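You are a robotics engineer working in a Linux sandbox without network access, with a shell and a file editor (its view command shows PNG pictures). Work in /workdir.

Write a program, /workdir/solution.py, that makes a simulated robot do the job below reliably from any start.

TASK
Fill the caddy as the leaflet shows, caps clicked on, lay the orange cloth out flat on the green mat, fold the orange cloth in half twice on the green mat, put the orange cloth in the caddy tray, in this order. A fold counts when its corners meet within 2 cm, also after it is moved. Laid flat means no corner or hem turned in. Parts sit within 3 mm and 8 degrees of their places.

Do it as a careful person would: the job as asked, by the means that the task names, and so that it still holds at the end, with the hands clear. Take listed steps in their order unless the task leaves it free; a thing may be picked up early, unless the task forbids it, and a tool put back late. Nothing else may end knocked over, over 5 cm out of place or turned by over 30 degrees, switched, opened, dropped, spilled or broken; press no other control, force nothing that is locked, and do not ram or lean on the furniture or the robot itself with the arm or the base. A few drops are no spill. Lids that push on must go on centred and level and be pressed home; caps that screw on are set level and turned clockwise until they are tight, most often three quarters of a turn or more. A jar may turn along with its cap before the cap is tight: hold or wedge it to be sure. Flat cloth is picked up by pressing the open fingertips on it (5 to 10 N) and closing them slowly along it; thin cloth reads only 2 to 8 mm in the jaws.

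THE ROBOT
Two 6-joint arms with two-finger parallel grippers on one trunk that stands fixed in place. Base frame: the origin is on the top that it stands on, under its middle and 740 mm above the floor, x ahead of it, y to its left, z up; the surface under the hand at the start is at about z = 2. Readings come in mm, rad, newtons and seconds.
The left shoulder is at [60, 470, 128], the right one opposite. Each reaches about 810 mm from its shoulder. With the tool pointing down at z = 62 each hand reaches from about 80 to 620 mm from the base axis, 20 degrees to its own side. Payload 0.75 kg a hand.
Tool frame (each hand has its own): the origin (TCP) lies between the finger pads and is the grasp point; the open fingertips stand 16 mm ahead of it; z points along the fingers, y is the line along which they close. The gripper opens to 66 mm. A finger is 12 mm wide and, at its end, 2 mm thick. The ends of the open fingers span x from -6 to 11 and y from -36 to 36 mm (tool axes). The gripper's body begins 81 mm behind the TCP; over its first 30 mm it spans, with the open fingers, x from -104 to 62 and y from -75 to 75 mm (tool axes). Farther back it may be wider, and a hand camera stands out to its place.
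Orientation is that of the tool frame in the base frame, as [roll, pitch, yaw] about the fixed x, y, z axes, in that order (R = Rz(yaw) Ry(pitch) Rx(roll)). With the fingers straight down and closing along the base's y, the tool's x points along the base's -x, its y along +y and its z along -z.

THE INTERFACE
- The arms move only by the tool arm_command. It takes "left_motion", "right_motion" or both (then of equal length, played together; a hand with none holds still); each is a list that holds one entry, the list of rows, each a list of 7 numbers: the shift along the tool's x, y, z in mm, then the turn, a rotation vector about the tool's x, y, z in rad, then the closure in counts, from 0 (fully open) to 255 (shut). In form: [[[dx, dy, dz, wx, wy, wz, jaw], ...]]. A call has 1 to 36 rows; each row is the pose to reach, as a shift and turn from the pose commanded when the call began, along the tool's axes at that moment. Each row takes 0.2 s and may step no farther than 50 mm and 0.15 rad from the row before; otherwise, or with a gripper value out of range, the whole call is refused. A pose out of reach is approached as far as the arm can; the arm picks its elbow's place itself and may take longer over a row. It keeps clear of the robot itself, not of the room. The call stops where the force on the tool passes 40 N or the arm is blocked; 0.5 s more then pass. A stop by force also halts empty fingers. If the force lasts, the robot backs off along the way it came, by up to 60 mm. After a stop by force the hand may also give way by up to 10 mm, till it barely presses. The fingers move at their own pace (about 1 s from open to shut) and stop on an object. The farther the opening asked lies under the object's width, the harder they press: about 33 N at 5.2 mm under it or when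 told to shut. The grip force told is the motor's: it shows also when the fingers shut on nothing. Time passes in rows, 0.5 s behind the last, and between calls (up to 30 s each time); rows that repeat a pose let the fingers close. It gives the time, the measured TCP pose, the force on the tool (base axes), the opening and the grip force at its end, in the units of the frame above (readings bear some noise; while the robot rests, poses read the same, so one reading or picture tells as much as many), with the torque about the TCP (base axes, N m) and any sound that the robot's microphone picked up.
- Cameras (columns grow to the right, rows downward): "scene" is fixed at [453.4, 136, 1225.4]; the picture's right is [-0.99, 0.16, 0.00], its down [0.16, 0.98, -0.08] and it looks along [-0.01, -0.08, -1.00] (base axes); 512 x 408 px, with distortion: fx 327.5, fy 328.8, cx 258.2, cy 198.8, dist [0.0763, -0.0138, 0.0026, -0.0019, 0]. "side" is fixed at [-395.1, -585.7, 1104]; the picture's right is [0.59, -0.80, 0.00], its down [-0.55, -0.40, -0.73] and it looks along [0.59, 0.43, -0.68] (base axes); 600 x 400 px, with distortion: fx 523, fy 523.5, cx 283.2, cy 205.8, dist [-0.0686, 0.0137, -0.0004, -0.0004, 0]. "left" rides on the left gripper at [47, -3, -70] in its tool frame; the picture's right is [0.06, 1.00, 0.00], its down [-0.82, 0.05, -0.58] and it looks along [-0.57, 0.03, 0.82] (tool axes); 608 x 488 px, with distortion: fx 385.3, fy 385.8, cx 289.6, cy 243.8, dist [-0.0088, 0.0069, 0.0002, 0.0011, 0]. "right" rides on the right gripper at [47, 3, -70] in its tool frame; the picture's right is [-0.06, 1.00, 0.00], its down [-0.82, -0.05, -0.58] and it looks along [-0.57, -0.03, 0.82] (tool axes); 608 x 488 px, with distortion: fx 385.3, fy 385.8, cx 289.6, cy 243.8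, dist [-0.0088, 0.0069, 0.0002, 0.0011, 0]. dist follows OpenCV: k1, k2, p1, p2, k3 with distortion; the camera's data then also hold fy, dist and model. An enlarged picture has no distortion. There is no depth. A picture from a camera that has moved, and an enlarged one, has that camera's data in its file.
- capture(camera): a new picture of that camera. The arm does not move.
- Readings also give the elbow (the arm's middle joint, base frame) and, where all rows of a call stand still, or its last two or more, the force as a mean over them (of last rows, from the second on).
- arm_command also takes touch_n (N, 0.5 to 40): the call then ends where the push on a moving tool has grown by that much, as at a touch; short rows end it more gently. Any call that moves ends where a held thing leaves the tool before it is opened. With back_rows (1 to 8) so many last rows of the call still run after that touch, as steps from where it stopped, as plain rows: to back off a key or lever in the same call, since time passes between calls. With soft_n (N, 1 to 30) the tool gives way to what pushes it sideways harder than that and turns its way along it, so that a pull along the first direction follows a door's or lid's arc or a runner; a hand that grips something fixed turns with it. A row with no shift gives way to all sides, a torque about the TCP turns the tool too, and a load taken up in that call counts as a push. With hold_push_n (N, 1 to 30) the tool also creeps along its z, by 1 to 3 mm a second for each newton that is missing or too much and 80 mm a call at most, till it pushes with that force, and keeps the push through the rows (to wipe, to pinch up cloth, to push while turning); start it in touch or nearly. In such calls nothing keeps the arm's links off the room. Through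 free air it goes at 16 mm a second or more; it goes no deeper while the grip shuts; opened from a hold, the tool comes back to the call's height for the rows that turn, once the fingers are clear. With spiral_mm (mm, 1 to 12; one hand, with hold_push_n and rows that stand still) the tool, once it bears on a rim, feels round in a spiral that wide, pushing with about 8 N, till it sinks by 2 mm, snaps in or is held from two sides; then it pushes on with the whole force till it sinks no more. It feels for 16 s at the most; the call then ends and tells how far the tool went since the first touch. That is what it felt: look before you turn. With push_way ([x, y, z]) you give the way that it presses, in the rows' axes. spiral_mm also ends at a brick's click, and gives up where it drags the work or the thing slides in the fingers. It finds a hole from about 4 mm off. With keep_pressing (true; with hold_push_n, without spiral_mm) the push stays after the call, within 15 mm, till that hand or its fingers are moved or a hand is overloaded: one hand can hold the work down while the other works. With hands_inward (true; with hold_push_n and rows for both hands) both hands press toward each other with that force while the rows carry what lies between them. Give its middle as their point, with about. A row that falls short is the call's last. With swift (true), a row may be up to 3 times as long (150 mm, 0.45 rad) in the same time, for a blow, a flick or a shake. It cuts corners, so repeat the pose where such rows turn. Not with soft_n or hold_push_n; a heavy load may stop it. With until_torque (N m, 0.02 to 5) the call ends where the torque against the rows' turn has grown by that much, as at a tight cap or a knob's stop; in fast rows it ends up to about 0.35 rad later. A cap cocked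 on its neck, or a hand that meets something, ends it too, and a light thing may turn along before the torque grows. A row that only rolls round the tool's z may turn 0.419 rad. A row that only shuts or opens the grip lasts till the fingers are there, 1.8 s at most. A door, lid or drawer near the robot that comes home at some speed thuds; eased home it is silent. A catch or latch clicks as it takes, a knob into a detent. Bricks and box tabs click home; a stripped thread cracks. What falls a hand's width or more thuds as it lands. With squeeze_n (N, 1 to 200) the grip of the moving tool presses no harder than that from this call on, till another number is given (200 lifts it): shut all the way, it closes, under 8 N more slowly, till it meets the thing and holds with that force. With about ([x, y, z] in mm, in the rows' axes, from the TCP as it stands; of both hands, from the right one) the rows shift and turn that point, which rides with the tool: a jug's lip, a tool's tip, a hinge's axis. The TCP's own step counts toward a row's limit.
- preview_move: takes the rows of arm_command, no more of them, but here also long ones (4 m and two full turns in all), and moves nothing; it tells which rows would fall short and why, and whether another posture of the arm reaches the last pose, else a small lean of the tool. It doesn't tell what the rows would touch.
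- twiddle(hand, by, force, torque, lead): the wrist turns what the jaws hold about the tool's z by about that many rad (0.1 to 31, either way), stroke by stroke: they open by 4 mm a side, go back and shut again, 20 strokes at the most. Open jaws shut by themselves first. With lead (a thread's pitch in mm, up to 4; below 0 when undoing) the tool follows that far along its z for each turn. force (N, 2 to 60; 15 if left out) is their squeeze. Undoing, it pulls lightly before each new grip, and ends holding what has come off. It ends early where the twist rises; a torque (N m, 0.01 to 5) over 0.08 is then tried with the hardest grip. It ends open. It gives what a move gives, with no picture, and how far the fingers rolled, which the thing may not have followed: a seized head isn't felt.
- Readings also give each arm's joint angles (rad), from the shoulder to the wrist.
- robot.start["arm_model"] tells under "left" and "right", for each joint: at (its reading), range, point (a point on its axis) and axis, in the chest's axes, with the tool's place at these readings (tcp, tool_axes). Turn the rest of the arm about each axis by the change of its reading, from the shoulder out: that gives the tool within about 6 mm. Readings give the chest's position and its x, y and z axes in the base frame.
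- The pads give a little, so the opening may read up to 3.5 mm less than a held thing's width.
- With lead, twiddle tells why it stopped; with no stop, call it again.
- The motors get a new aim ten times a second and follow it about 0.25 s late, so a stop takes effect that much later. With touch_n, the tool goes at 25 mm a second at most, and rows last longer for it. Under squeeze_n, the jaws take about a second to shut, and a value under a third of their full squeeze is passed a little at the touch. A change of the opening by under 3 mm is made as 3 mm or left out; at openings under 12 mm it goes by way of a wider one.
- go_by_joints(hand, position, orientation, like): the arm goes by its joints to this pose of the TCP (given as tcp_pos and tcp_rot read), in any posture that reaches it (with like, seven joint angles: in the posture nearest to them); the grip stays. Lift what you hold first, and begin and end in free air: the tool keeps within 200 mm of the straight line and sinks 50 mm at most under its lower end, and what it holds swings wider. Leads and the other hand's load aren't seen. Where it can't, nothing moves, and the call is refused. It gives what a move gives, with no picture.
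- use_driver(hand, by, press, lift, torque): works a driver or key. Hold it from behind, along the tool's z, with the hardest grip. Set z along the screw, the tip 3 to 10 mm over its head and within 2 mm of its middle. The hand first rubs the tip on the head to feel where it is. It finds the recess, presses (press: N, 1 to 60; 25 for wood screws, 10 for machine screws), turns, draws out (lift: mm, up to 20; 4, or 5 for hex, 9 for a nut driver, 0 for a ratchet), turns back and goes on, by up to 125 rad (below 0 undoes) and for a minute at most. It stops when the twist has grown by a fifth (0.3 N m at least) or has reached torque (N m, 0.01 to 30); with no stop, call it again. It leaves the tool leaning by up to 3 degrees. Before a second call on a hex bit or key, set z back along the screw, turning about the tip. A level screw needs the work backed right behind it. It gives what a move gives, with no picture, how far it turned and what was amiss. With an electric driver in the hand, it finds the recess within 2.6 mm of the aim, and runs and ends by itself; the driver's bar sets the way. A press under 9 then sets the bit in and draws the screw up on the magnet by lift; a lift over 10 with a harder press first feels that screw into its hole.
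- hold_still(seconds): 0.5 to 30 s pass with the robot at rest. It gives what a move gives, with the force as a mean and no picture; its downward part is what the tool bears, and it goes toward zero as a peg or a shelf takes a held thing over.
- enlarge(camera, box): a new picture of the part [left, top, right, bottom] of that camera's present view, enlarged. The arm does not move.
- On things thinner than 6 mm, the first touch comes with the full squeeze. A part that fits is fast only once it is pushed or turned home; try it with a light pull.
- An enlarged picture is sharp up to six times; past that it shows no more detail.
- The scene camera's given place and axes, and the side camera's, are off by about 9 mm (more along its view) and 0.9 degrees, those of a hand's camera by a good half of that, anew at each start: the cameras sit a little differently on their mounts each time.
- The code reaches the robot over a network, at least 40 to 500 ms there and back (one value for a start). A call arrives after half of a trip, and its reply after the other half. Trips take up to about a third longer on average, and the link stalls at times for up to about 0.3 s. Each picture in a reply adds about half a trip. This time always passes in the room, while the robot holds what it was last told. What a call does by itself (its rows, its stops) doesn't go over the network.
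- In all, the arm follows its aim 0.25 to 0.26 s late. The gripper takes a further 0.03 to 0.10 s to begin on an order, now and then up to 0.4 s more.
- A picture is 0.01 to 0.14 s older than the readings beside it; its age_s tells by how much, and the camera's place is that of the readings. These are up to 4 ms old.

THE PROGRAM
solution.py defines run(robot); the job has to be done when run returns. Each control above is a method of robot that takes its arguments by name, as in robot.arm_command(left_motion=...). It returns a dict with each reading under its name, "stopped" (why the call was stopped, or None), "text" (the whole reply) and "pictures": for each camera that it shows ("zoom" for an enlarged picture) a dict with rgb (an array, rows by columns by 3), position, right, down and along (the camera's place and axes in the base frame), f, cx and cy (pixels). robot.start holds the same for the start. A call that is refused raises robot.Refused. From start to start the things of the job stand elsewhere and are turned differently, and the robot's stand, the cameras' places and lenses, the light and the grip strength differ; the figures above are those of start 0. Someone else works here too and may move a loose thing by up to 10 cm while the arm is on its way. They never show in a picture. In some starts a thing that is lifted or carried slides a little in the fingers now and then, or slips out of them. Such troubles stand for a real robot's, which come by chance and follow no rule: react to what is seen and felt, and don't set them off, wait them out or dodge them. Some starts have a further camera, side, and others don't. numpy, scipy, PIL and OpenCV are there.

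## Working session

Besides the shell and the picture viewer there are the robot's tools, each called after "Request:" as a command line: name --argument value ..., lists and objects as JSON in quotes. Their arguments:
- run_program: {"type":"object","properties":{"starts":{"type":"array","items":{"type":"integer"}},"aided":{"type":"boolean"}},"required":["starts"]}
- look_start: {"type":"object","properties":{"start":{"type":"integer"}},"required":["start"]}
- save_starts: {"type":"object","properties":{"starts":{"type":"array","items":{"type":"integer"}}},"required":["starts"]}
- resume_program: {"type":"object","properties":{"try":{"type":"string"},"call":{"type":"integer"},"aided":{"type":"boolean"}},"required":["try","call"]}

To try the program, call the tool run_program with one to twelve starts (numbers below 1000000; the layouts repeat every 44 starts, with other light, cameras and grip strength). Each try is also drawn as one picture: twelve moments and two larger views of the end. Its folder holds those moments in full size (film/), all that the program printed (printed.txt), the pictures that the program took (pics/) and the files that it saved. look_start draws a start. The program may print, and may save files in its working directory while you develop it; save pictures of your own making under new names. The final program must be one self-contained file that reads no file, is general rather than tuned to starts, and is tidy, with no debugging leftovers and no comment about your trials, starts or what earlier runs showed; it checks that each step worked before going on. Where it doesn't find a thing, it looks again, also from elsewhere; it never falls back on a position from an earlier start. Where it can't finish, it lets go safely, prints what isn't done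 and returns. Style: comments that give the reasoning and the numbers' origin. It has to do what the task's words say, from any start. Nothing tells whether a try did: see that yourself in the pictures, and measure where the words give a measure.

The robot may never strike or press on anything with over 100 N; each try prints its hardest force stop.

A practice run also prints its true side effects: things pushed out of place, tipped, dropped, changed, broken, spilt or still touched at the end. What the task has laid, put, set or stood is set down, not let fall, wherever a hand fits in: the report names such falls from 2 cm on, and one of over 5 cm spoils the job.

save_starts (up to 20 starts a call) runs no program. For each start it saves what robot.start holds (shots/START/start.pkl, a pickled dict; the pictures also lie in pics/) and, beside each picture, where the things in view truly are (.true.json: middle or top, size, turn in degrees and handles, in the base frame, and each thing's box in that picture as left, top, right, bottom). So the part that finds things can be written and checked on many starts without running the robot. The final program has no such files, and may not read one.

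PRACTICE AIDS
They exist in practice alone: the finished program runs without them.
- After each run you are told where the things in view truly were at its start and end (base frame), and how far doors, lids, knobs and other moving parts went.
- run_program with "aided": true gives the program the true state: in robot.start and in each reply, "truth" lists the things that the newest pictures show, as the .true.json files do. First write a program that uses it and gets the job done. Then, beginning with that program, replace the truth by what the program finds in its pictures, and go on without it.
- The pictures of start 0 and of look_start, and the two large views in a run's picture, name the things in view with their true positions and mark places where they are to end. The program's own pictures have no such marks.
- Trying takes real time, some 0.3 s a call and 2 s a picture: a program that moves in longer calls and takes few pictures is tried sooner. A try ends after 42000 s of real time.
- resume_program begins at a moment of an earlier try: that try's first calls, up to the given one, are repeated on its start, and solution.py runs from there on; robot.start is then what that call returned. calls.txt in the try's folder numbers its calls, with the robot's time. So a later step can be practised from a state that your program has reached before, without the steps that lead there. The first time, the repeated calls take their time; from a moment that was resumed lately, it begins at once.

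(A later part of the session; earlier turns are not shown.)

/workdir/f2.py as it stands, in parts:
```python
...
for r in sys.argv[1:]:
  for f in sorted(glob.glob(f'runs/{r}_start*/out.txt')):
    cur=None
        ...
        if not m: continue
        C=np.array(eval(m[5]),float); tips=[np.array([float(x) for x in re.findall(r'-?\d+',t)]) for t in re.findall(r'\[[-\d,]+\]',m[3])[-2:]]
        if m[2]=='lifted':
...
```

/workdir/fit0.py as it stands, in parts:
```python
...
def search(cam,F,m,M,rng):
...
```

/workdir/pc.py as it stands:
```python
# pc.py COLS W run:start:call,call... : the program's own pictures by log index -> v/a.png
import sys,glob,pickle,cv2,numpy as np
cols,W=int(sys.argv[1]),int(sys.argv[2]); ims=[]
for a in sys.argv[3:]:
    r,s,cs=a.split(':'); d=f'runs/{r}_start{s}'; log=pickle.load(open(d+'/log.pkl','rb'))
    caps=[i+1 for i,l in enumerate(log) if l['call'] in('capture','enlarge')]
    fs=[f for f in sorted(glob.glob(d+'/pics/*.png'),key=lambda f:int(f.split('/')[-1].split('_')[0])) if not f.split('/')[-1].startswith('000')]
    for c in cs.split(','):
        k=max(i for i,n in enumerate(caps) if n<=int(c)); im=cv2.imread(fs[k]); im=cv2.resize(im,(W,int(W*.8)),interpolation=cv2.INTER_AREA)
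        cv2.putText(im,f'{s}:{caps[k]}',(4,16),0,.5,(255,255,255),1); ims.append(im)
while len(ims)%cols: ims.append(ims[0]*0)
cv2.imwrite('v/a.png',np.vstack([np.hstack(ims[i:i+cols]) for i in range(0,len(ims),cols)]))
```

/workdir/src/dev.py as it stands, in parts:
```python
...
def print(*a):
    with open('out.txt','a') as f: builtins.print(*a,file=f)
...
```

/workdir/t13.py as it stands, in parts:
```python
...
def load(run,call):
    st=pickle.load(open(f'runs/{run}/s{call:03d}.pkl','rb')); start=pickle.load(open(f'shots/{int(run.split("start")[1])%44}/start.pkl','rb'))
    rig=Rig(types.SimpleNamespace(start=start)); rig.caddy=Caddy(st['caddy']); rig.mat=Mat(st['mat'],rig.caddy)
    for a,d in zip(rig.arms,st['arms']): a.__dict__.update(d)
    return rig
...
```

View /workdir/v/a.png

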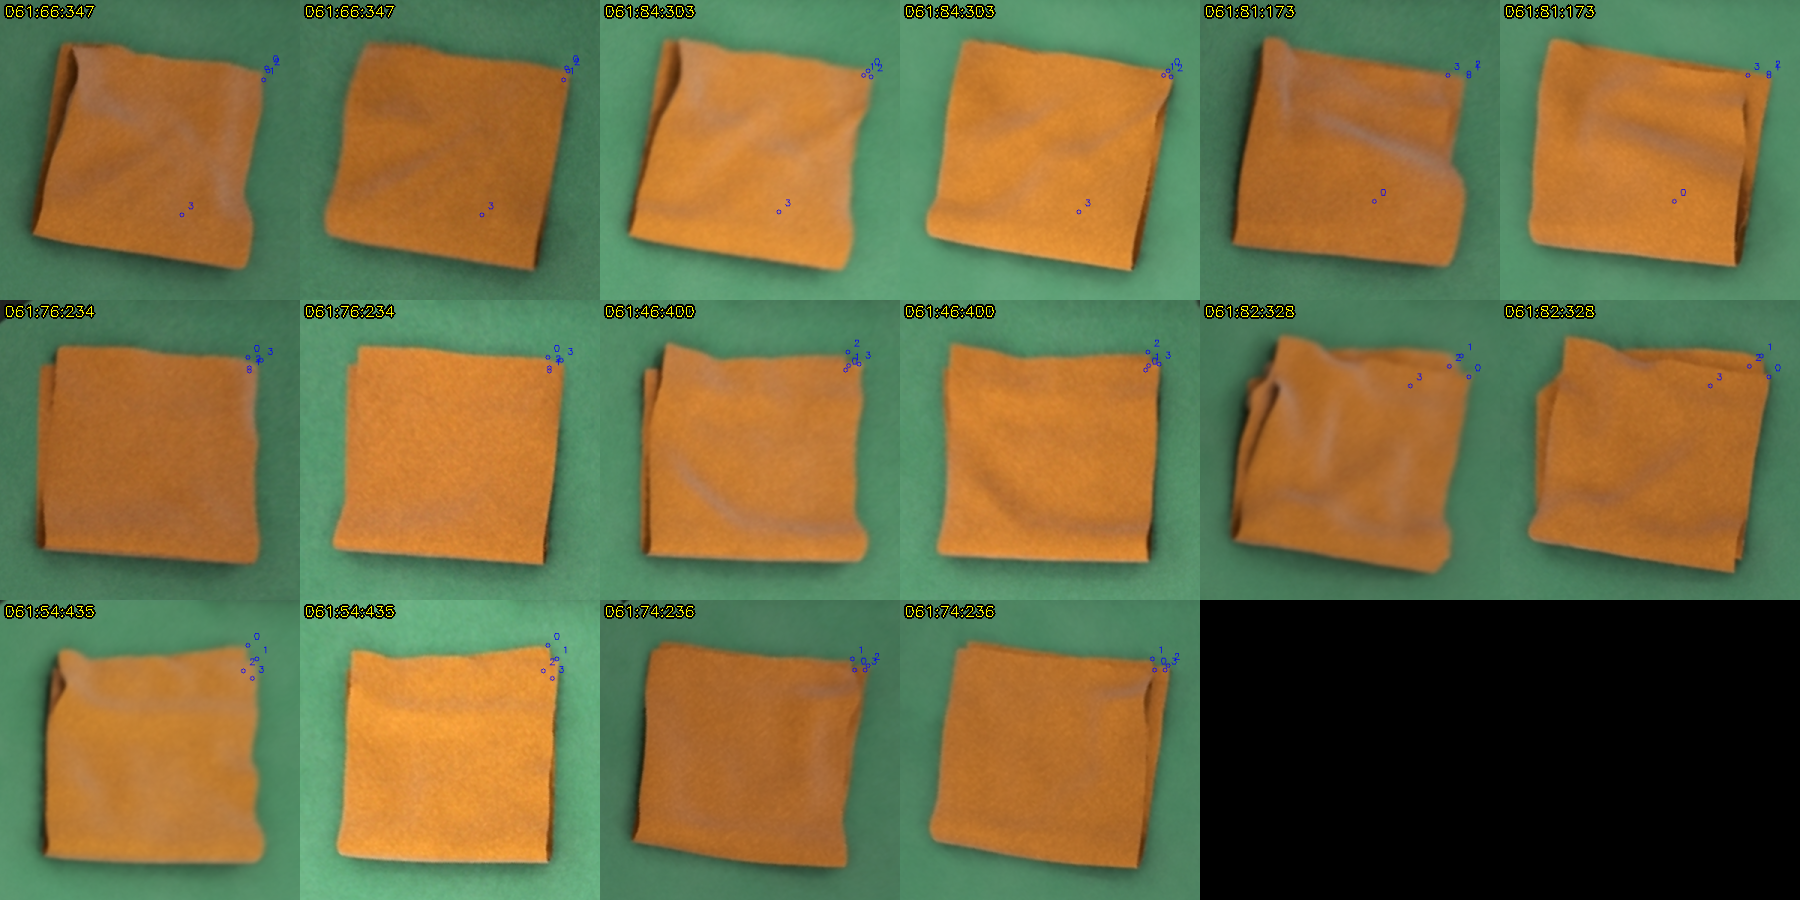

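```bash
cd /workdir; cat > f3.py <<'E'
# f3.py RUNS : corners by layer (L2,L3,L4 minus L1; along,inward,z) at each box check
import sys,glob,re,numpy as np
def fmt(v): return '%3.0f%4.0f%3.0f'%tuple(v)
for r in sys.argv[1:]:
  for f in sorted(glob.glob(f'runs/{r}_start*/out.txt')):
    order=None;rows=[];prev=''
    for l in open(f):
        m=re.match(r'K #(\d+) .*?\|(.*?)\| (\[.*?\]) \|(\[\[.*\]\]) (\S+) (\S+)',l)
        if not m: continue
        C=np.array(eval(m[4]),float); tag=m[2].split()[0]
        if tag=='flat': order=[np.argmax(C@w) for w in([1,1,0],[1,-1,0],[-1,-1,0],[-1,1,0])]; rows.append([]); stage=0
        if tag=='box' and order is not None:
            K=C[order]
            if np.linalg.norm(K[:,None]-K,axis=-1).max()>200: rows[-1].append('F1 far'+fmt(K[1]-K[0])[:7]+' near'+fmt(K[2]-K[3])[:7]); continue
            tray=K[0,1]>0
            # along, inward
            d=K-K[0]; d[:,2]=K[:,2]
            if tray: a=np.array([-.2,-.98,0]); d=np.c_[d@a,d@np.cross([0,0,1],a),d[:,2]]
            rows[-1].append(('T' if tray else 'M')+('i' if prev=='ironed' else ' ')+'%3.0f['%np.linalg.norm(K[:,None]-K,axis=-1).max()+'|'.join(fmt(v) for v in d[1:])+']')
        if tag!='box': prev=tag if tag in('ironed','off') else prev
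    for row in rows:
        if len(row)>1: print(f[5:-8].replace('_start',':').ljust(7),' '.join(row))
E
python3 f3.py 050 051 053 054 055 061 | head -50
```

```text
050:4   F1 far-13   0 near -1   3 M  17[ -6   1  7| 10   5  4|  5  -3  6] T  20[ -5  -1 13|  1  10 13|-11  -5 12]
050:7   F1 far -2   2 near -2  -2 M  20[ -1   2  4|  9   7 19|  7   8 18] T  13[ -1   3  6| -3   8 15| -7   6 13]
051:14  F1 far -4  -4 near -5  -2 M  22[ -4  -5  3|  1  -8  5|-15  -8 17] T  27[ -0  -3  6|  3  -3  9|-16 -18 19]
051:19  F1 far  0   1 near  1  -3 M  11[  1   1  4| 10   5  4|  7   4  5] T   8[ -1   3  7| -7   4  7| -7   1  8]
051:22  F1 far -2  -2 near  3   2 M  13[ -2  -2  3|  3   7  3| -3  -4  8] T  19[ -1  -0  6| -5   9  6|-15  -7  9]
051:9   F1 far -1  -1 near  0  -4 M  17[  0  -2  4| 12   5  4|  7  11 13] T  15[  1   0  7|  2  12  7|-11   6 12]
053:19  F1 far  2 -10 near  1   4 M  19[  0  -8  7| 13   6  6|  8   0  6] T  12[  3  -4 11| -3   6 10| -3   1 10]
053:22  F1 far -4  -2 near  2   1 M  12[ -2  -2  3|  9   3  3|  8  -2  5] T  14[ -1  -0  6| -2  10  8| -9  -2 11]
054:1   F1 far -1   1 near  3   0 M   8[  0   0  4| -5  -4  3| -6  -2  8] T  12[ -0   1  6| -7  -7  6| -9  -6 10]
054:10  F1 far  2  -2 near  6 -19 M  25[  3   0  4| 20  -2  3| 13  20 12] T  32[  1   3 10|  0  13 11|-21  23 12]
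054:14  F1 far -5  -2 near  0   3 M  22[ -4  -4  4|  7  -6  3| -8 -10 19] T  29[ -0  -3  5|  2   0  5|-15 -17 20]
054:22  F1 far  1  -4 near  1   0 M  12[  2  -3  3| 10   2  5|  5  -8 10] T   9[  2   0  6| -2   9  8| -3   3 11]
054:3   F1 far -4   2 near  3   2 M  18[ -4  -3  3|  9  -4  3|  4  -7 19] T  16[ -2  -2  7|  2   0  7| -3  -4 20]
054:38  F1 far -1   2 near  6   1 M  13[  1  -1  4|  8  -7  5|  6 -11  6] T   6[ -1   2  8|  1   2 10| -2  -0 11]
055:1   F1 far -9  -6 near -1   0 M  83[ -8  -3 12|-14   3  8|-79  24 15] T  72[ -5  -0 14| -9   7 10|-65 -28 21]
055:23  F1 far  1  -6 near  3   0 M  22[ 13   0  3| 21   0  9|  6   1 21] T  19[  6   3  7|  8   3 14| -5  -2 22]
055:3   F1 far  2   5 near  5   1 M  10[  3   1  4|  3  -5  4|  1  -7  9] T  17[  2   2  6|  1  -3  7| -8 -12  9]
055:9   F1 far -4  -1 near -1   1 M  11[ -2  -2  4|  2   6  3|  0   6 12] T  15[ -1  -1  6| -3   8  6|-13  -2 12]
061:46  F1 far  1  -1 near  3  -3 M  12[  3  -2  4| 12  -1  4|  4  -9  9] Mi 27[ 13  -1  3| 27  -4  3| 24 -12  7] T  15[ 10   5  5| 13   8  6| 10   1 10] Ti 26[  1   1  5|  0   3  6|  8  -0 30]
061:54  F1 far -7  -7 near -4   1 M  22[ -5  -6  3| 17  -3  6|  8  -9  5] Mi 41[ -4  -7  3| 25 -10  3| 36 -16  3]
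061:66  F1 far  8  -1 near  8  -1 M 113[  8  -2  3|-90  54  4|  6  -3  4] Mi116[ 12  -2  3|-88  53  5| 13  -4  4] T 110[  4   3  6|-105   1  6|  0  -1  6] Ti111[  5   2  6|-106  -3  6|  1  -3  7]
061:70  F1 far -9   9 near  1   1 M  18[ -3   0  4|  9  -3  5|  0  -8 19] Mi 29[  1  -1  3| 24 -11  3| 24 -16  9] T  19[ -0   1  6| 18   4  5| 16  -1 16] Ti 31[ -0   2  6|  3 -13 13|  3  -5 35]
061:74  F1 far  3  -3 near  5   1 M  11[  3  -2  8|  7   8  6|  0   7  8] Mi 37[  4  -3  4| 37  -1  3| 32  -2  3] T  29[  1  -3  6| 27  10  5| 25   5  6] Ti 14[  2  -3  9| 13   4  5| 14  -1  5]
061:75  F1 far  0   1 near  3   2 M  17[  2   1  8|  5  16  7|  5   2 12] Mi 31[ 13  -4  3| 24   1  3| 28  -6 15]
061:76  F1 far -7  -1 near  2   3 M  11[ -2   0  4|  7   1  5|  5  -8  3] Mi 29[  7  -2  3| 22  -3  3| 26 -12  3] T  14[  1   2  5|  8  12  6| 11   8  7] Ti 12[  0   3  5|  2  12  6|  2   9  6]
061:81  F1 far -4  -2 near  0   0 M 107[ -2   0  3|-86  63  4| -2  14  5] Mi113[  2   0  4|-88  68  4| -1  10  5] T 112[  2   2  6|-109  20  6|-16  10  7]
061:81  F1 far -1  -1 near  2  -1 M  23[  1  -5  3| 21   7  3| 17   9  7] Mi 32[  1  -5  3| 29   2  3| 32   0  3]
061:82  F1 far 15 -26 near  2   4 M  40[ 13 -26  3| 20 -34  3|  6 -39  9] Mi 58[ 14 -27  3| 37 -41  3| 31 -47 16]
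061:84  F1 far  2  -3 near  5   3 M 111[  3  -3  7|-91  56  4| -1  -5  7] Mi120[  4  -4  4|-91  55  5|  8 -12  5] T 111[  1  -1  8|-109  -9  6| -0 -14  8] Ti113[  1  -2 10|-111 -13  6| -3 -19  7]
```

```bash
cd /workdir; cat > f4.py <<'E'
# f4.py RUNS : fold-2 error sources
import sys,glob,re,numpy as np
def fmt(v): return ''.join('%4.0f'%x for x in v)
A=[]
for r in sys.argv[1:]:
  for f in sorted(glob.glob(f'runs/{r}_start*/out.txt')):
    order=None;S={}
    for l in open(f):
        m=re.match(r'K #(\d+) .*?\|(.*?)\| (\[.*?\]) \|(\[\[.*\]\]) (\S+) (\S+)',l)
        if not m: continue
        C=np.array(eval(m[4]),float); tag=m[2].split()[0]
        if tag=='flat': order=[np.argmax(C@w) for w in([1,1,0],[1,-1,0],[-1,-1,0],[-1,1,0])]; S={}; F=C[order]
        if order is None: continue
        tips=[np.array([float(x) for x in re.findall(r'-?\d+',t)]) for t in re.findall(r'\[[-\d,]+\]',m[2])[-2:]]
        if tag in('lifted','clamped','over','open','off') and len(tips)==2: S[tag]=(C[order],tips,m[2])
        if tag=='box' and 'off' in S and 'lifted' in S:
            K=C[order]; seen=np.array(eval(re.search(r'\[\[.*\]\]',S['lifted'][2])[0])); al=np.r_[seen[1]-seen[2],0]; al/=np.linalg.norm(al); M=np.array([al,np.cross([0,0,1],al),[0,0,1]])
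            far=np.r_[seen[1],0]; near=np.r_[seen[2],0]; Rt=S['over'][1][1]*[1,1,0]
            row=np.r_[(M@(S['lifted'][0][0]-far))[:2],(M@(S['over'][0][0]-S['lifted'][0][0]))[:2],(M@(K[0]-S['over'][0][0]))[:2],(M@(S['clamped'][1][1]-near))[:2],(M@(Rt-far))[:2],M@(K[2]-Rt),M@(K[3]-Rt),F[2:,2]]
            if abs(row[10:16]).max()<60: A.append(row)
            print(f[5:-8].replace('_start',':').ljust(7),'seenerr',fmt(row[:2]),' drag',fmt(row[2:4]),' rel',fmt(row[4:6]),' held',fmt(row[6:8]),' land',fmt(row[8:10]),' L3',fmt(row[10:13]),' L4',fmt(row[13:16]),' z0',fmt(row[16:])); S={}
A=np.array(A); print(fmt(A.mean(0))); print(fmt(A.std(0)))
E
python3 f4.py 050 051 053 054 055 061 | head -50
```

```text
050:4   seenerr    1  -4  drag   -7  -2  rel    0   0  held   27  31  land  -24  28  L3   28 -29   4  L4   23 -37   6  z0    4   3
050:7   seenerr    0  -3  drag   -5  -2  rel    0   0  held   21  34  land  -18  33  L3   22 -31  19  L4   20 -30  18  z0    3   3
051:14  seenerr    3   1  drag    0   0  rel    0   0  held   24  28  land  -25  27  L3   29 -33   5  L4   13 -34  17  z0    3  12
051:19  seenerr    1 -13  drag   -6  -2  rel    0   0  held   24  28  land  -24  24  L3   28 -35   4  L4   25 -35   5  z0    3   3
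051:22  seenerr    1  -2  drag   -1  -0  rel    0   0  held   28  30  land  -28  28  L3   31 -23   3  L4   26 -34   8  z0    9   3
051:9   seenerr   -3 -11  drag   -4  -0  rel    0   0  held   24  32  land  -23  28  L3   28 -34   4  L4   23 -28  13  z0    3   7
053:19  seenerr   -3 -11  drag   -5  -1  rel    1  -1  held   30  23  land  -23  22  L3   29 -29   6  L4   24 -35   6  z0    5   3
053:22  seenerr    1  -4  drag   -4  -1  rel    0   0  held   20  29  land  -19  27  L3   25 -28   3  L4   24 -33   5  z0    5   4
054:1   seenerr    7  -5  drag    0   0  rel    0   0  held   27  29  land  -24  24  L3   27 -33   3  L4   26 -31   8  z0    4   4
054:10  seenerr   -5  -2  drag   -5  -2  rel    0   0  held   21  32  land  -20  31  L3   30 -36   3  L4   22 -15  12  z0    4   4
054:14  seenerr    1  -3  drag   -1  -1  rel    0   0  held   26  26  land  -23  21  L3   30 -31   3  L4   16 -35  19  z0    6   4
054:22  seenerr    1   1  drag   -6  -1  rel    0   0  held   22  28  land  -21  27  L3   26 -25   5  L4   21 -35  10  z0    3   3
054:3   seenerr    1  -2  drag   -1  -0  rel    0   0  held   25  30  land  -22  28  L3   31 -34   3  L4   26 -37  19  z0    3   3
054:38  seenerr   -1  -5  drag   -2  -0  rel    0   0  held   27  24  land  -24  22  L3   29 -34   5  L4   27 -38   6  z0    3   4
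055:1   seenerr    1  -9  drag   -1   0  rel    0   0  held   24  31  land  -27  26  L3   13 -32   8  L4  -52 -10  15  z0    4   4
055:23  seenerr   -5 -10  drag   -6  -1  rel    0  -1  held   28  25  land  -23  19  L3   33 -31   9  L4   18 -30  21  z0    3   8
055:3   seenerr    1  -3  drag   -1  -0  rel    0   0  held   23  31  land  -20  29  L3   24 -37   4  L4   22 -39   9  z0    3   3
055:9   seenerr   -0 -11  drag   -2   0  rel    0   0  held   29  29  land  -29  24  L3   29 -29   3  L4   27 -29  12  z0    7   4
061:46  seenerr   -1  -2  drag   -1  -0  rel    0   0  held   17  30  land  -15  31  L3   25 -33   4  L4   17 -42   9  z0    4   4
061:54  seenerr   -0  -3  drag   -2   0  rel    0   0  held   22  30  land  -16  28  L3   31 -34   6  L4   22 -40   5  z0    5   3
061:66  seenerr   -8  -1  drag  -12  -4  rel    0   0  held   18  33  land  -18  32  L3  -95  12   4  L4    4 -40   4  z0    3   3
061:70  seenerr    1  -2  drag    0  -1  rel    0   0  held   18  32  land  -18  32  L3   28 -38   5  L4   19 -43  19  z0    8   6
061:74  seenerr   -3 -19  drag  -12  -4  rel    0   0  held   17  30  land  -18  27  L3   11 -41   6  L4    3 -42   8  z0    3   4
061:75  seenerr   -8 -16  drag   -7  -2  rel    0   0  held   17  33  land  -16  30  L3    6 -31   7  L4    6 -45  12  z0    3   6
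061:76  seenerr    4  -4  drag   -3  -1  rel    0   0  held   18  30  land  -15  27  L3   23 -31   5  L4   21 -40   3  z0    3   3
061:81  seenerr   -1 -22  drag  -11  -4  rel    0   0  held   22  29  land  -21  24  L3  -75  16   4  L4    8 -35   5  z0    3   3
061:81  seenerr   -4 -22  drag   -1  -1  rel    0   1  held   17  32  land  -16  27  L3   33 -43   3  L4   29 -41   7  z0    3   3
061:82  seenerr  -14  23  drag   -1  -1  rel    1   0  held   20  33  land  -18  32  L3   24 -44   3  L4   10 -49   9  z0   11   4
061:84  seenerr   -4  -0  drag  -11  -4  rel    0   0  held   19  29  land  -18  26  L3  -90  21   4  L4    3 -36   7  z0   11   4
  -1  -5  -3  -1   0  -0  23  30 -21  27  26 -33   5  18 -35  11   4   4
   4   8   3   1   0   0   4   3   4   4   7   5   3  15   8   5   2   2
```

```bash
cd /workdir; for k in 054_start14 055_start23 054_start22; do grep -E 'before|slid|clamped|\|over|\|open \[|\|off' runs/$k/out.txt | cut -d' ' -f2 | tr '\n' ' '; echo; done;  python3 pc.py 4 440 055:1:173,177,182,184 054:3:173,176,180,181 061:74:216,218,220,222; grep -n "finger(" g_fold_v8.py | head
```

```text
#167 #170 #171 #172 #175 #176 #177 #196 
#219 #224 #228 #230 #238 #240 #242 #265 
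#215 #216 #217 #218 #224 #225 #226 #246 
127:        def finger(depth, aside, z):
130:        rig.swing({right: finger(-35, -50, 70)}, jaws={right: 0})
131:        rig.move({right: [finger(-25, 10, 25), finger(-8, 58, 10)]}, speed=110)
136:        for path in ([finger(20, 58, 8)], [finger(20, 54, 15), finger(20, 30, 16)]):
```

View /workdir/v/a.png

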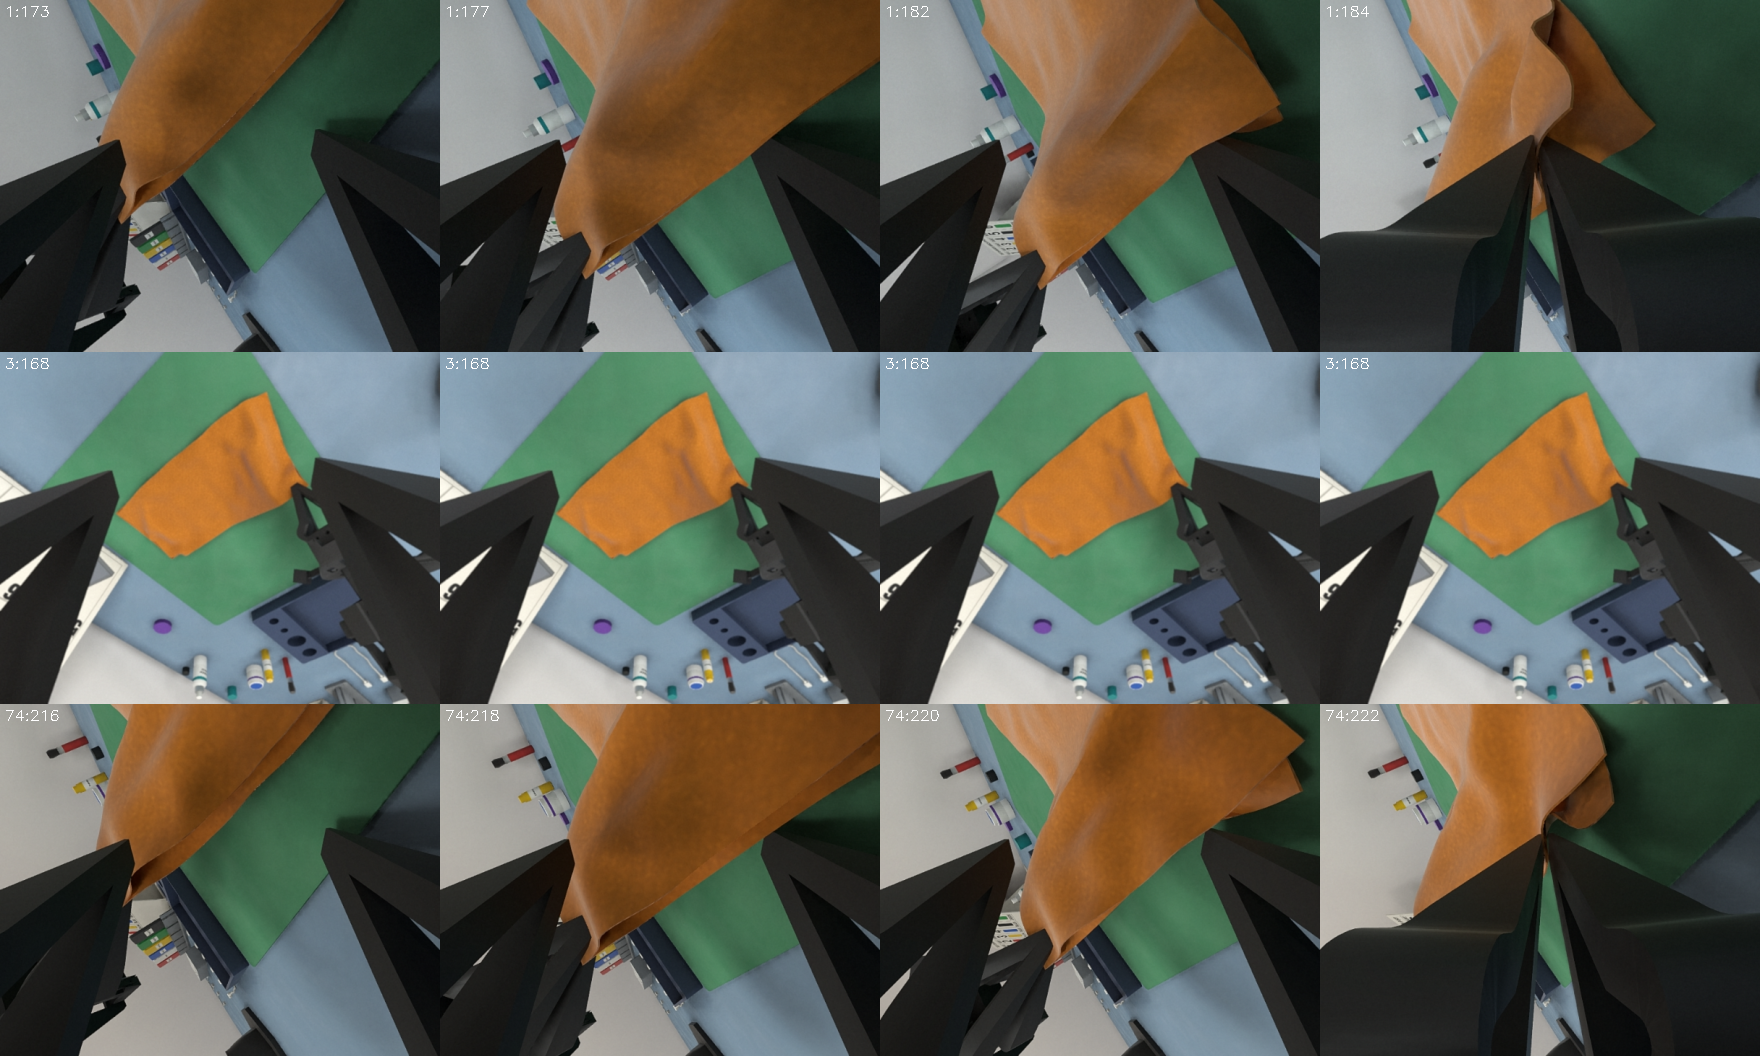

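```bash
cd /workdir; grep -E '\|(over|open \[|off|ironed|down|pinched|in )' runs/061_start70/out.txt runs/055_start23/out.txt | cut -d'|' -f1,2 | cut -c1-90 | tail -24; cat cz2.py | head -20
```

```text
runs/061_start70/out.txt:K #343 t=529 w=2874 |over [[487.0, -32.0], [483.0, -124.0]] [484,
runs/061_start70/out.txt:K #345 t=532 w=2895 |open [496,-30,,24] [,504,-134,,,12] 
runs/061_start70/out.txt:K #347 t=535 w=2911 |off [494,,10,,85] [,528,-145,,104] 
runs/061_start70/out.txt:K #358 t=548 w=2975 |ironed [294,398,266] [,470,-131,,,,5] 
runs/061_start70/out.txt:K #374 t=570 w=3042 |down [396,-93,,13] [,297,-397,,266] 
runs/061_start70/out.txt:K #376 t=572 w=3060 |pinched [412,-97,,,7] [,297,-397,,266] 
runs/061_start70/out.txt:K #381 t=584 w=3179 |in [298,291,,13] [,297,-398,,266] 
runs/061_start70/out.txt:K #384 t=588 w=3204 |off [299,292,147] [,296,-398,,265] 
runs/061_start70/out.txt:K #398 t=608 w=3271 |ironed [278,200,,,7] [,295,-397,,265] 
runs/055_start23/out.txt:K #238 t=344 w=2565 |over [[482.0, -31.0], [466.0, -120.0]] [480,
runs/055_start23/out.txt:K #240 t=346 w=2589 |open [484,-38,,26] [,476,-124,,,11] 
runs/055_start23/out.txt:K #242 t=348 w=2605 |off [482,,,1,,94] [,504,-140,,100] 
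runs/055_start23/out.txt:K #255 t=364 w=2652 |down [378,-77,,15] [,295,-397,,264] 
runs/055_start23/out.txt:K #257 t=366 w=2673 |pinched [394,-83,,,8] [,294,-398,,264] 
runs/055_start23/out.txt:K #262 t=377 w=2817 |in [297,333,,14] [,294,-398,,263] 
runs/055_start23/out.txt:K #265 t=381 w=2836 |off [297,332,146] [,294,-398,,263] 
# cz2.py run:start:call:corner ... : raw crops (all cameras that show it) around a true corner -> v/a.png
from plan import *
ims=[];lab=[]
for a in sys.argv[1:]:
    r,s,n,k=a.split(':'); d=pickle.load(open(f'runs/{r}_start{s}/o{int(n):03d}.pkl','rb')); c=d['C'][int(k)]
    for cam in [m for m in cams_of(d) if m.sees(c,10)][:int(os.environ.get('N',2))]:
        im,px=ortho(cam,c,35,.25,max(c[2],3)); cv2.circle(im,px(c),2,(255,0,0),1); ims.append(im); lab.append(a+' z%d'%c[2])
w=int(os.environ.get('W',200)); mont(ims,'v/a.png',int(os.environ.get('COLS',7)),w,w,lab)
```

```bash
cd /workdir; python3 pc.py 4 440 061:70:342,343,345,347 055:23:237,238,240,242 061:70:358,374,376,381; echo ok
```

```text
ok
```

View /workdir/v/a.png

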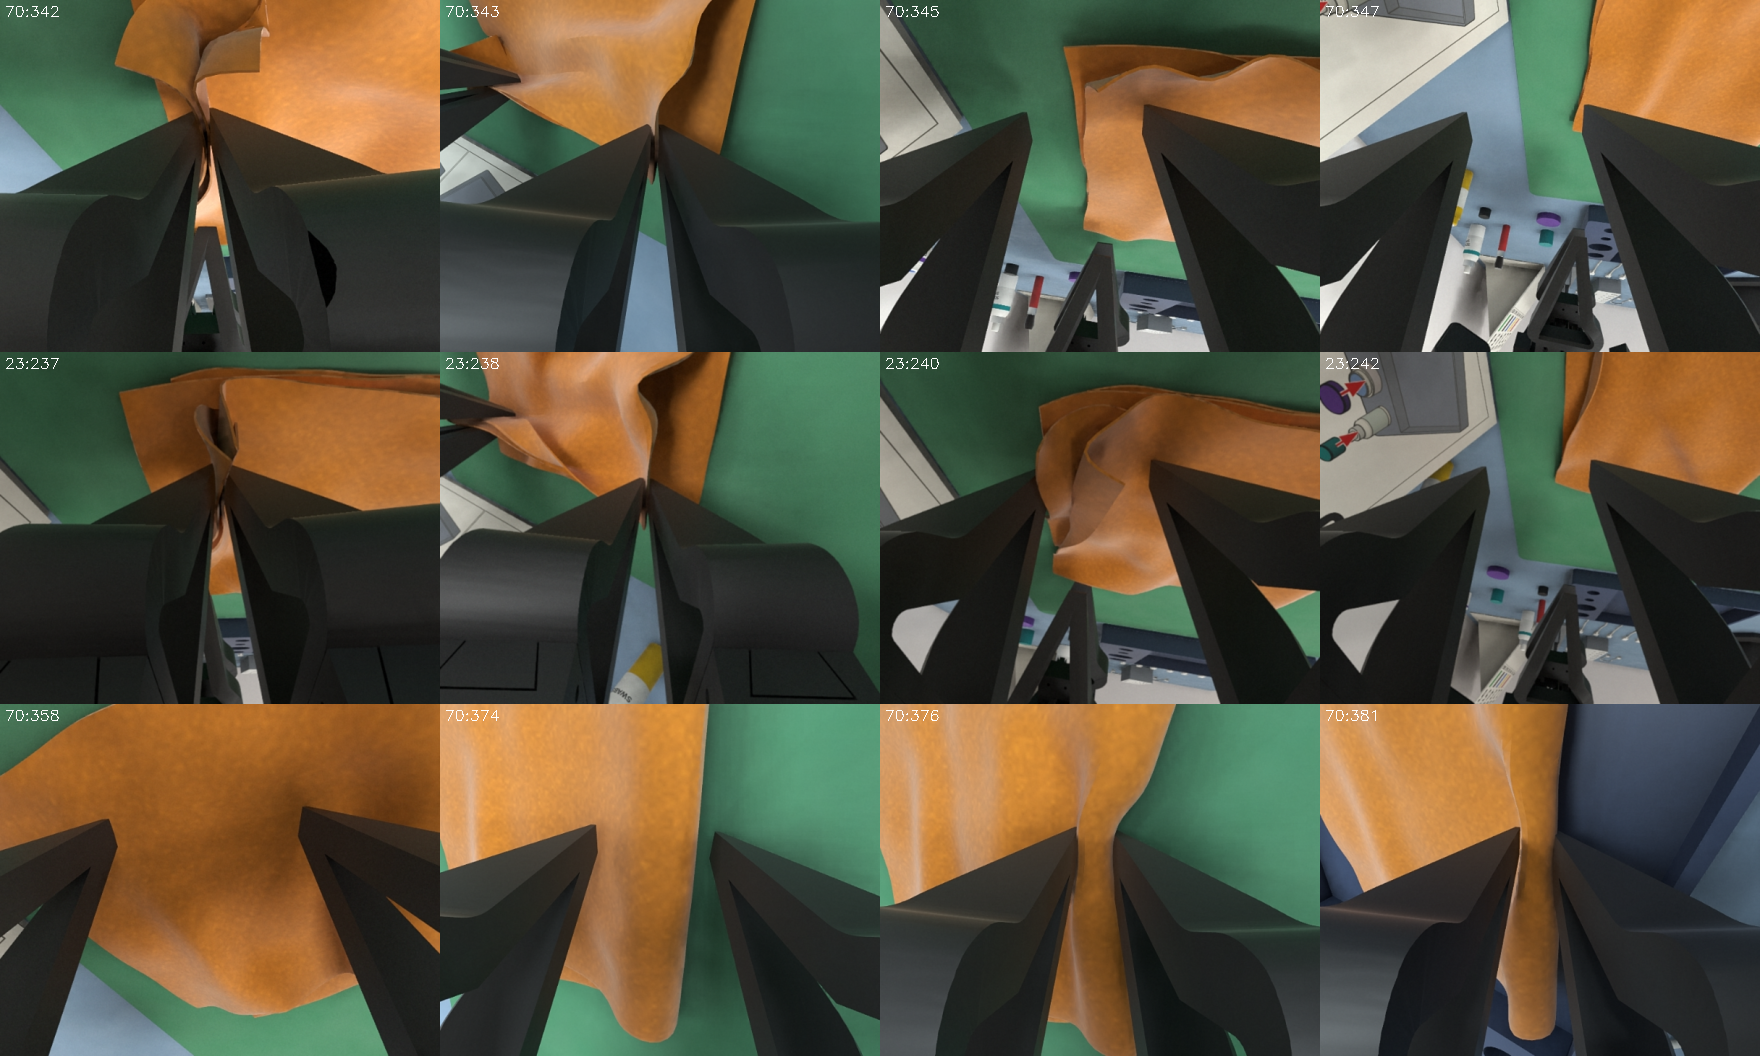

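```bash
cd /workdir; cat > f5.py <<'E'
import sys,glob,re,pickle,numpy as np
for r in sys.argv[1:]:
  for f in sorted(glob.glob(f'runs/{r}_start*/out.txt')):
    try: log=pickle.load(open(f[:-7]+'log.pkl','rb'))
    except Exception: continue
    a=None
    for l in open(f):
        m=re.match(r'K #(\d+) .*?\|(clamped|over|box).*\|(\[\[.*\]\])',l)
        if not m: continue
        if m[2]=='clamped': a=int(m[1])
        elif m[2]=='over' and a: b=int(m[1])
        elif a:
            C=np.array(eval(m[3]),float); w=[x['right_width'] for x in log[a-2:b] if 'right_width' in x and x['right_width']<5]; wl=[x['left_width'] for x in log[a-14:b] if 'left_width' in x and x['left_width']<5]
            print(f[5:-8].replace('_start',':').ljust(7),'%3.0f'%np.linalg.norm(C[:,None]-C,axis=-1).max(),'R %.2f'%np.mean(w),w,'L %.2f'%np.mean(wl),sorted(set(wl))); a=None
E
python3 f5.py 053 054 055 061 | head -30
```

```text
053:19   19 R 1.90 [1.9, 1.9, 1.9, 1.9, 1.9, 1.9, 1.9] L 1.88 [1.8, 1.9]
053:22   12 R 1.90 [1.9, 1.9, 1.9, 1.9, 1.9, 1.9] L 2.19 [2.1, 2.2]
054:1     8 R 1.91 [2.0, 1.9, 1.9, 1.9, 1.9, 1.9, 1.9] L 1.72 [1.7, 1.8]
054:10   25 R 2.00 [2.0, 2.0, 2.0, 2.0, 2.0, 2.0, 2.0] L 2.00 [2.0]
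054:14   22 R 2.10 [2.1, 2.1, 2.1, 2.1] L 1.80 [1.8]
054:22   12 R 1.90 [1.9, 1.9, 1.9, 1.9, 1.9, 1.9, 1.9] L 1.82 [1.8, 1.9]
054:3    18 R 2.12 [2.2, 1.9, 2.2, 2.2] L 1.60 [1.6]
054:38   13 R 1.90 [1.9, 1.9, 1.9, 1.9, 1.9, 1.9, 1.9] L 1.68 [1.6, 1.8, 1.9]
055:1    83 R 1.21 [1.3, 1.2, 1.2, 1.2, 1.2, 1.2, 1.2] L 1.73 [1.7, 1.8]
055:23   22 R 1.89 [1.8, 1.8, 1.8, 2.1, 2.1, 1.8, 1.8] L 1.80 [1.8]
055:3    10 R 1.90 [1.9, 1.9, 1.9, 1.9, 1.9] L 1.65 [1.6, 1.9]
055:9    11 R 2.07 [2.2, 2.2, 2.2, 1.9, 1.9, 1.9, 2.2] L 1.90 [1.9]
061:46   12 R 1.83 [1.9, 1.9, 1.8, 1.8, 1.8, 1.8, 1.8] L 1.84 [1.8, 1.9, 2.0]
061:54   22 R 1.97 [1.8, 1.8, 1.8, 2.2, 2.2, 2.2, 1.8] L 1.80 [1.8]
061:66  113 R 1.70 [1.7, 1.7, 1.7, 1.7, 1.7, 1.7, 1.7] L 1.70 [1.7]
061:70   18 R 2.00 [2.0, 2.0, 2.0, 2.0, 2.0, 2.0, 2.0] L 1.81 [1.7, 2.0]
061:74   11 R 1.80 [1.8, 1.8, 1.8, 1.8] L 1.70 [1.7]
061:75   17 R 2.02 [2.1, 2.0, 2.0, 2.0, 2.0] L 2.00 [2.0]
061:76   11 R 1.80 [1.8, 1.8, 1.8, 1.8, 1.8, 1.8, 1.8] L 1.69 [1.6, 1.8, 2.0]
061:81  107 R 1.51 [1.6, 1.6, 1.4, 1.4, 1.4, 1.6, 1.6] L 1.80 [1.8]
061:81   23 R 2.10 [2.1, 2.1, 2.1, 2.1, 2.1, 2.1, 2.1] L 2.31 [2.3, 2.5]
061:82   40 R 2.00 [2.0, 2.0, 2.0, 2.0, 2.0, 2.0, 2.0] L 2.00 [2.0]
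061:84  111 R 1.50 [1.5, 1.5, 1.5, 1.5, 1.5, 1.5, 1.5] L 1.80 [1.8]
```

```bash
cd /workdir; python3 kl.py 061 all | cut -c1-1500 | head -60
```

```text
46  #38[0.18/0.22] trailc1:2. far6.4/225Sc3:22.t292/202 wipec0:5 apex0.3c0:5.t234/219 #107[0.86/0.87] SMOOTH #123[0.93/0.94] SMOOTH #141[0.94/0.95] SMOOTH #157[0.97/0.97] FLATx. box [285. 149.] fill 0.916 hidden 39 !the layers of the cloth do not l #199[0.48/0.5] P(c3:3 c2:6).t253/240 !the cloth slipped out #230[0.23/0.26] trailc1:3. far4.6/325Sc3:10.t329/285 wipec2:5 apex0.6c2:7.t234/227 #294[0.93/0.95] SMOOTH #313[0.96/0.98] SMOOTH #332[0.97/0.99] SMOOTH #348[0.98/0.98] FLAT. box [282. 145.] fill 0.962 hidden 24 box [139. 139.] fill 0.965 hidden 0 box [145. 144.] fill 0.945 hidden 0 box [145. 138.] fill 0.945 hidden 0 OUT88 box [144. 135.] fill 0.911 hidden 0 OUT89 DONE
54  #38[0.17/0.19] trailc3:59. far1.1/249Sc1:5.t276/223 #73[0.65/0.67] trailc1:2. far1.0/288Tc3:56.t329/259 wipec0:12 apex1.6c0:13 !a hand has no room there #113[0.44/0.45] trailc2:5. far1.3/225-c3:58 far6.0/244Tc3:70.t306/218 wipec3:3 apex1.6c3:8 !a hand has no room there #164[0.32/0.33] trailc2:9. far8.3/256Tc0:63.t312/236 wipec3:2 apex1.7c3:2.t174/170 #228[0.66/0.69] P(c1:19 c0:56).t263/237 #257[0.78/0.79] P(c2:8 c3:2).t252/233 #282[0.94/0.95] SMOOTH #300[0.97/0.99] RUB1 #322[0.93/0.94] SMOOTH #340[0.95/0.96] SMOOTH #357[0.95/0.96] SMOOTH #376[0.96/0.98] FLAT. box [282. 142.] fill 0.970 hidden 26 box [144. 135.] fill 0.949 hidden 0 box [148. 142.] fill 0.935 hidden 0 !the layers of the cloth do not l #454[0.26/0.28] trailc3:105. far1.7/149-c3:40 far0.7/150Tc3:52x.t343/194 !the cloth slipped out #513[0.24/0.28] trailc3:46. far0.9/286Tc3:2.t320/252 wipec2:2 apex0.6c2:2.t228/201 #579[0.93/0.95] SMOOTH NOTDONE 1
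66  #38[0.16/0.2] trailc1:2. far0.9/264Tc3:2.t328/226 wipec0:3 apex0.8c0:16.t244/223 #104[0.81/0.83] P(c2:3 c1:4).t260/242 #128[0.93/0.93] SMOOTH #144[0.98/0.99] FLAT. box [245. 140.] fill 0.684 hidden 0 !the layers of the cloth do not l #179[0.28/0.31] trailc0:5. far1.1/319Tc2:3.t330/271 wipec3:2 apex0.7c3:1.t207/197 #246[0.86/0.88] SMOOTH #260[0.94/0.95] SMOOTH #278[0.95/0.97] SMOOTH #294[0.96/0.97] FLAT. box [285. 148.] fill 0.940 hidden 41 box [135. 137.] fill 0.980 hidden 0 box [136. 136.] fill 0.953 hidden 0 box [150. 139.] fill 0.950 hidden 0 OUT89 box [151. 138.] fill 0.952 hidden 0 OUT89 DONE
67  #38[0.17/0.2] trailc1:3. far4.8/300Tc3:12.t328/271 wipec2:3 apex0.5c2:2.t255/222 #110[0.43/0.47] trailc2:4. far2.2/225-c3:55 far1.6/249Tc0:90x.t319/217 wipec1:2 apex2.4c3:15.t187/183 #188[0.83/0.85] trailc0:13. far2.3/291Tc2:10.t320/256 wipec3:3 apex2.7c1:5.t192/187 #253[0.86/0.87] SMOOTH #269[0.92/0.94] SMOOTH #287[0.94/0.95] RUB0 #311[0.95/0.97] SMOOTH #325[0.96/0.97] SMOOTH #341[0.96/0.98] RUB0 #362[0.90/0.92] SMOOTH #377[0.96/0.98] SMOOTH #395[0.96/0.95] RUB0 #418[0.88/0.89] SMOOTH #433[0.96/0.97] SMOOTH #451[0.96/0.97] RUB0 #473[0.93/0.94] SMOOTH #488[0.96/0.97] SMOOTH #506[0.96/0.98] RUB0 #530[0.90/0.91] SMOOTH #545[0.96/0.96] SMOOTH #561[0.96/0.98] RUB0 #585[0.85/0.87] SMOOTH #600[0.96/0.97] The tip of one corner of the cloth stays turned in. FLAT. !a move was stopped: stopped in r #641[0.27/0.3] trailc3:50. far3.3/156-c1:96 far1.5/158Tc1:93.x. !a move was stopped: stopped in r #699[0.23/0.25] trailc0:66 NOTDONE 1
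70  #38[0.19/0.2] trailc1:18. far8.0/280Tc3:7. !a move was stopped: stopped in r #76[0.32/0.33] trailc1:43. far1.1/294Tc3:8.t315/252 wipec2:3 apex0.8c0:13.t216/196 #142[0.94/0.95] SMOOTH #158[0.96/0.97] SMOOTH #176[0.97/0.98] RUB1 #200[0.92/0.93] SMOOTH #213[0.97/0.97] SMOOTH #230[0.96/0.98] RUB1 #250[0.89/0.9] SMOOTH #265[0.96/0.97] SMOOTH #283[0.96/0.98] SMOOTH #299[0.97/0.98] FLAT. box [279. 145.] fill 0.960 hidden 27 box [139. 139.] fill 0.962 hidden 0 box [144. 146.] fill 0.936 hidden 0 box [149. 143.] fill 0.929 hidden 0 OUT96 box [149. 144.] fill 0.846 hidden 0 !the layers of the cloth do not l #421[0.23/0.26]. !the cloth lay out of the right h #443[0.23/0.26] trailc0:5. far1.2/321Tc2:4.t326/278 wipec1:2 apex2.0c1:7.t220/209 #508[0.92/0.94] SMOOTH #524[0.96/0.97] RUB2 #549[0.90/0.92] SMOOTH #565[0.94/0.95] RUB2 #586[0.85/0.87] SMOOTH #604[0.96/0.97] RUB0 #628[0.88/0.89] SMOOTH #646[0.93/0.95] SMOOTH #665[0.96/0.97] RUB0 #692[0.92/0.93] SMOOTH NOTDONE 1
71  NOTDONE 0
74  #38[0.17/0.19] trailc1:2. far1.2/235Tc3:4x !a hand has no room there #75[0.34/0.37] trailc2:1. far1.5/311Tc0:16.t325/268 wipec1:4 apex0.7c1:4.t238/204 #147[0.89/0.91] SMOOTH #166[0.95/0.98] SMOOTH #185[0.97/0.99] FLAT. box [281. 146.] fill 0.941 hidden 74 box [139. 142.] fill 0.954 hidden 0 box [147. 137.] fill 0.938 hidden 0 box [146. 147.] fill 0.922 hidden 0 OUT95 box [148. 144.] fill 0.890 hidden 0 !the layers of the cloth do not l #301[0.24/0.27]. !the cloth lay out of the right h #324[0.28/0.3] trailc2:25. far0.6/314Tc0:4. !a move was stopped: stopped in r #358[0.28/0.32] trailc3:57. far1.5/209-c2:6 far9.0/212Tc2:34x.t229/194 #406[0.28/0.3] trailc2:45. far7.4/231Tc0:45.t237/203 #439[0.39/0.41] trailc2:20. far1.3/263Tc0:39.t333/228 wipec1:7 apex1.5c1:12. !a move was stopped: stopped in r #507[0.28/0.3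] trailc2:9. far2.2/324Tc0:3.t329/284 wipec1:6 apex5.3c3:26xxx !the pinch missed the cloth #583[0.53/0.55] trailc0:3 NOTDONE 1
75  #38[0.19/0.21] trailc1:15. far0.8/247Sc3:4.t314/223 wipec2:3 apex0.3c2:1.t209/182 #103[0.59/0.61] trailc1:46. far3.0/255-c3:4 far7.3/215Tc2:35. !a move was stopped: stopped in r #150[0.28/0.32] trailc2:51. far5.3/293Sc0:14.t336/262 wipec1:13 apex1.2c1:20.t247/219 #220[0.84/0.86] SMOOTH #236[0.95/0.96] SMOOTH #254[0.97/0.97] SMOOTH #270[0.98/0.98] SMOOTH #287[0.98/0.98] P(c0:3 c1:4).t249/247 #313[0.89/0.9] SMOOTH #329[0.98/0.97] FLAT. box [283. 146.] fill 0.953 hidden 89 box [139. 138.] fill 0.973 hidden 0 box [149. 136.] fill 0.924 hidden 0 !the layers of the cloth do not l #404[0.25/0.27] trailc0:19. far1.0/246Tc3:72.t256/209 #438[0.26/0.29] trailc1:53. far1.1/252Sc3:19.t292/224 wipec2:2 apex1.1c0:8.t255/212 #507[0.80/0.83] trailc0:3 NOTDONE 1
76  #38[0.16/0.19] trailc1:3. far1.0/303Tc3:3.t325/266 wipec0:13 apex0.2c0:13.t231/211 #104[0.92/0.94] SMOOTH #121[0.95/0.97] RUB3 #142[0.86/0.89] SMOOTH #160[0.96/0.97] SMOOTH #176[0.97/0.99] FLAT. box [281. 144.] fill 0.955 hidden 44 box [138. 144.] fill 0.960 hidden 0 box [144. 144.] fill 0.936 hidden 0 box [144. 138.] fill 0.934 hidden 0 OUT95 box [143. 137.] fill 0.935 hidden 0 OUT97 DONE
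81  #38[0.18/0.2] trailc1:3. far7.3/226Tc3:15.t231/211 #70[0.61/0.61] P(c3:2 c0:5).t253/238 #97[0.89/0.9] SMOOTH #113[0.98/1.0] FLAT. box [279. 145.] fill 0.956 hidden 75 box [136. 138.] fill 0.968 hidden 0 box [137. 138.] fill 0.969 hidden 0 box [161. 140.] fill 0.909 hidden 0 !the layers of the cloth do not l #233[0.26/0.27]. !the cloth lay out of the right h #257[0.23/0.26] trailc1:35. far2.1/285Tc3:3.t321/244 wipec0:10 apex0.7c0:3.t241/211 #328[0.91/0.93] SMOOTH #344[0.95/0.96] SMOOTH #362[0.96/0.98] RUB1 #384[0.91/0.92] SMOOTH #399[0.96/0.97] SMOOTH #417[0.96/0.98] SMOOTH #433[0.97/0.98] SMOOTH #451[0.96/0.98] RUB1 #475[0.89/0.91] SMOOTH #490[0.96/0.98] SMOOTH #508[0.97/0.99] SMOOTH #524[0.97/0.98] FLAT. box [282. 147.] fill 0.949 hidden 73 box [144. 140.] fill 0.945 hidden 0 box [150. 139.] fill 0.953 hidden 0 !the layers of the cloth do not l #598[0.26/0.27] trailc2:111. far4.1/241Tc0:2.t293/213 wipec1:2 apex1.6c1:8.t218/201 #668[0.93/0.95] SMOOTH NOTDONE 1
82  #38[0.18/0.2] trailc1:2. far3.2/290Tc3:39xx !the cloth is not where it was #87[0.30/0.33] trailc0:15. far3.1/184-c3:34 far3.0/184Tc3:30.t185/179 #126[0.35/0.38] trailc1:15. far3.6/240Sc3:41.t294/216 wipec0:2 apex1.1c0:0. !a hand has no room there #193[0.59/0.59] P(c0:3 c1:9).t240/216 #220[0.90/0.91] SMOOTH #236[0.97/0.98] SMOOTH #254[0.97/0.99] SMOOTH #270[0.98/0.98] FLAT. box [288. 145.] fill 0.950 hidden 35 box [146. 141.] fill 0.934 hidden 0 box [151. 144.] fill 0.904 hidden 0 !the layers of the cloth do not l #349[0.26/0.28] trailc3:108. far2.1/253Tc1:4.t286/215 #384[0.61/0.61] trailc2:3. far4.5/313Tc0:10. !a hand has no room there #419[0.36/0.39] trailc1:1. far1.0/312Tc3:27.t323/268 wipec2:3 apex1.5c2:21.t216/201 #489[0.79/0.81] trailc1:2. far3.2/300Tc3:18.t323/277 wipec2:11 apex1.0c2:8.t224/194 #558[0.92/0.93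] SMOOTH #573[0.97/0.98] SMOOTH NOTDONE 1
84  #38[0.18/0.2] trailc1:10. far1.2/261Tc3:25.t280/231 !the cloth slipped out #70[0.54/0.55] trailc0:6. far1.3/341Tc2:6.t336/304 wipec3:12 apex1.2c3:13.t225/215 #134[0.93/0.95] SMOOTH #150[0.97/0.97] SMOOTH #164[0.98/0.99] SMOOTH #178[0.98/1.0] SMOOTH #196[0.98/0.99] P(c2:3 c3:4)x.t243/237 #229[0.94/0.96] SMOOTH #245[0.98/1.0] FLAT. box [284. 146.] fill 0.961 hidden 30 box [136. 137.] fill 0.980 hidden 0 box [135. 143.] fill 0.947 hidden 0 box [152. 134.] fill 0.928 hidden 0 OUT95 box [155. 137.] fill 0.918 hidden 0 OUT94 DONE
```

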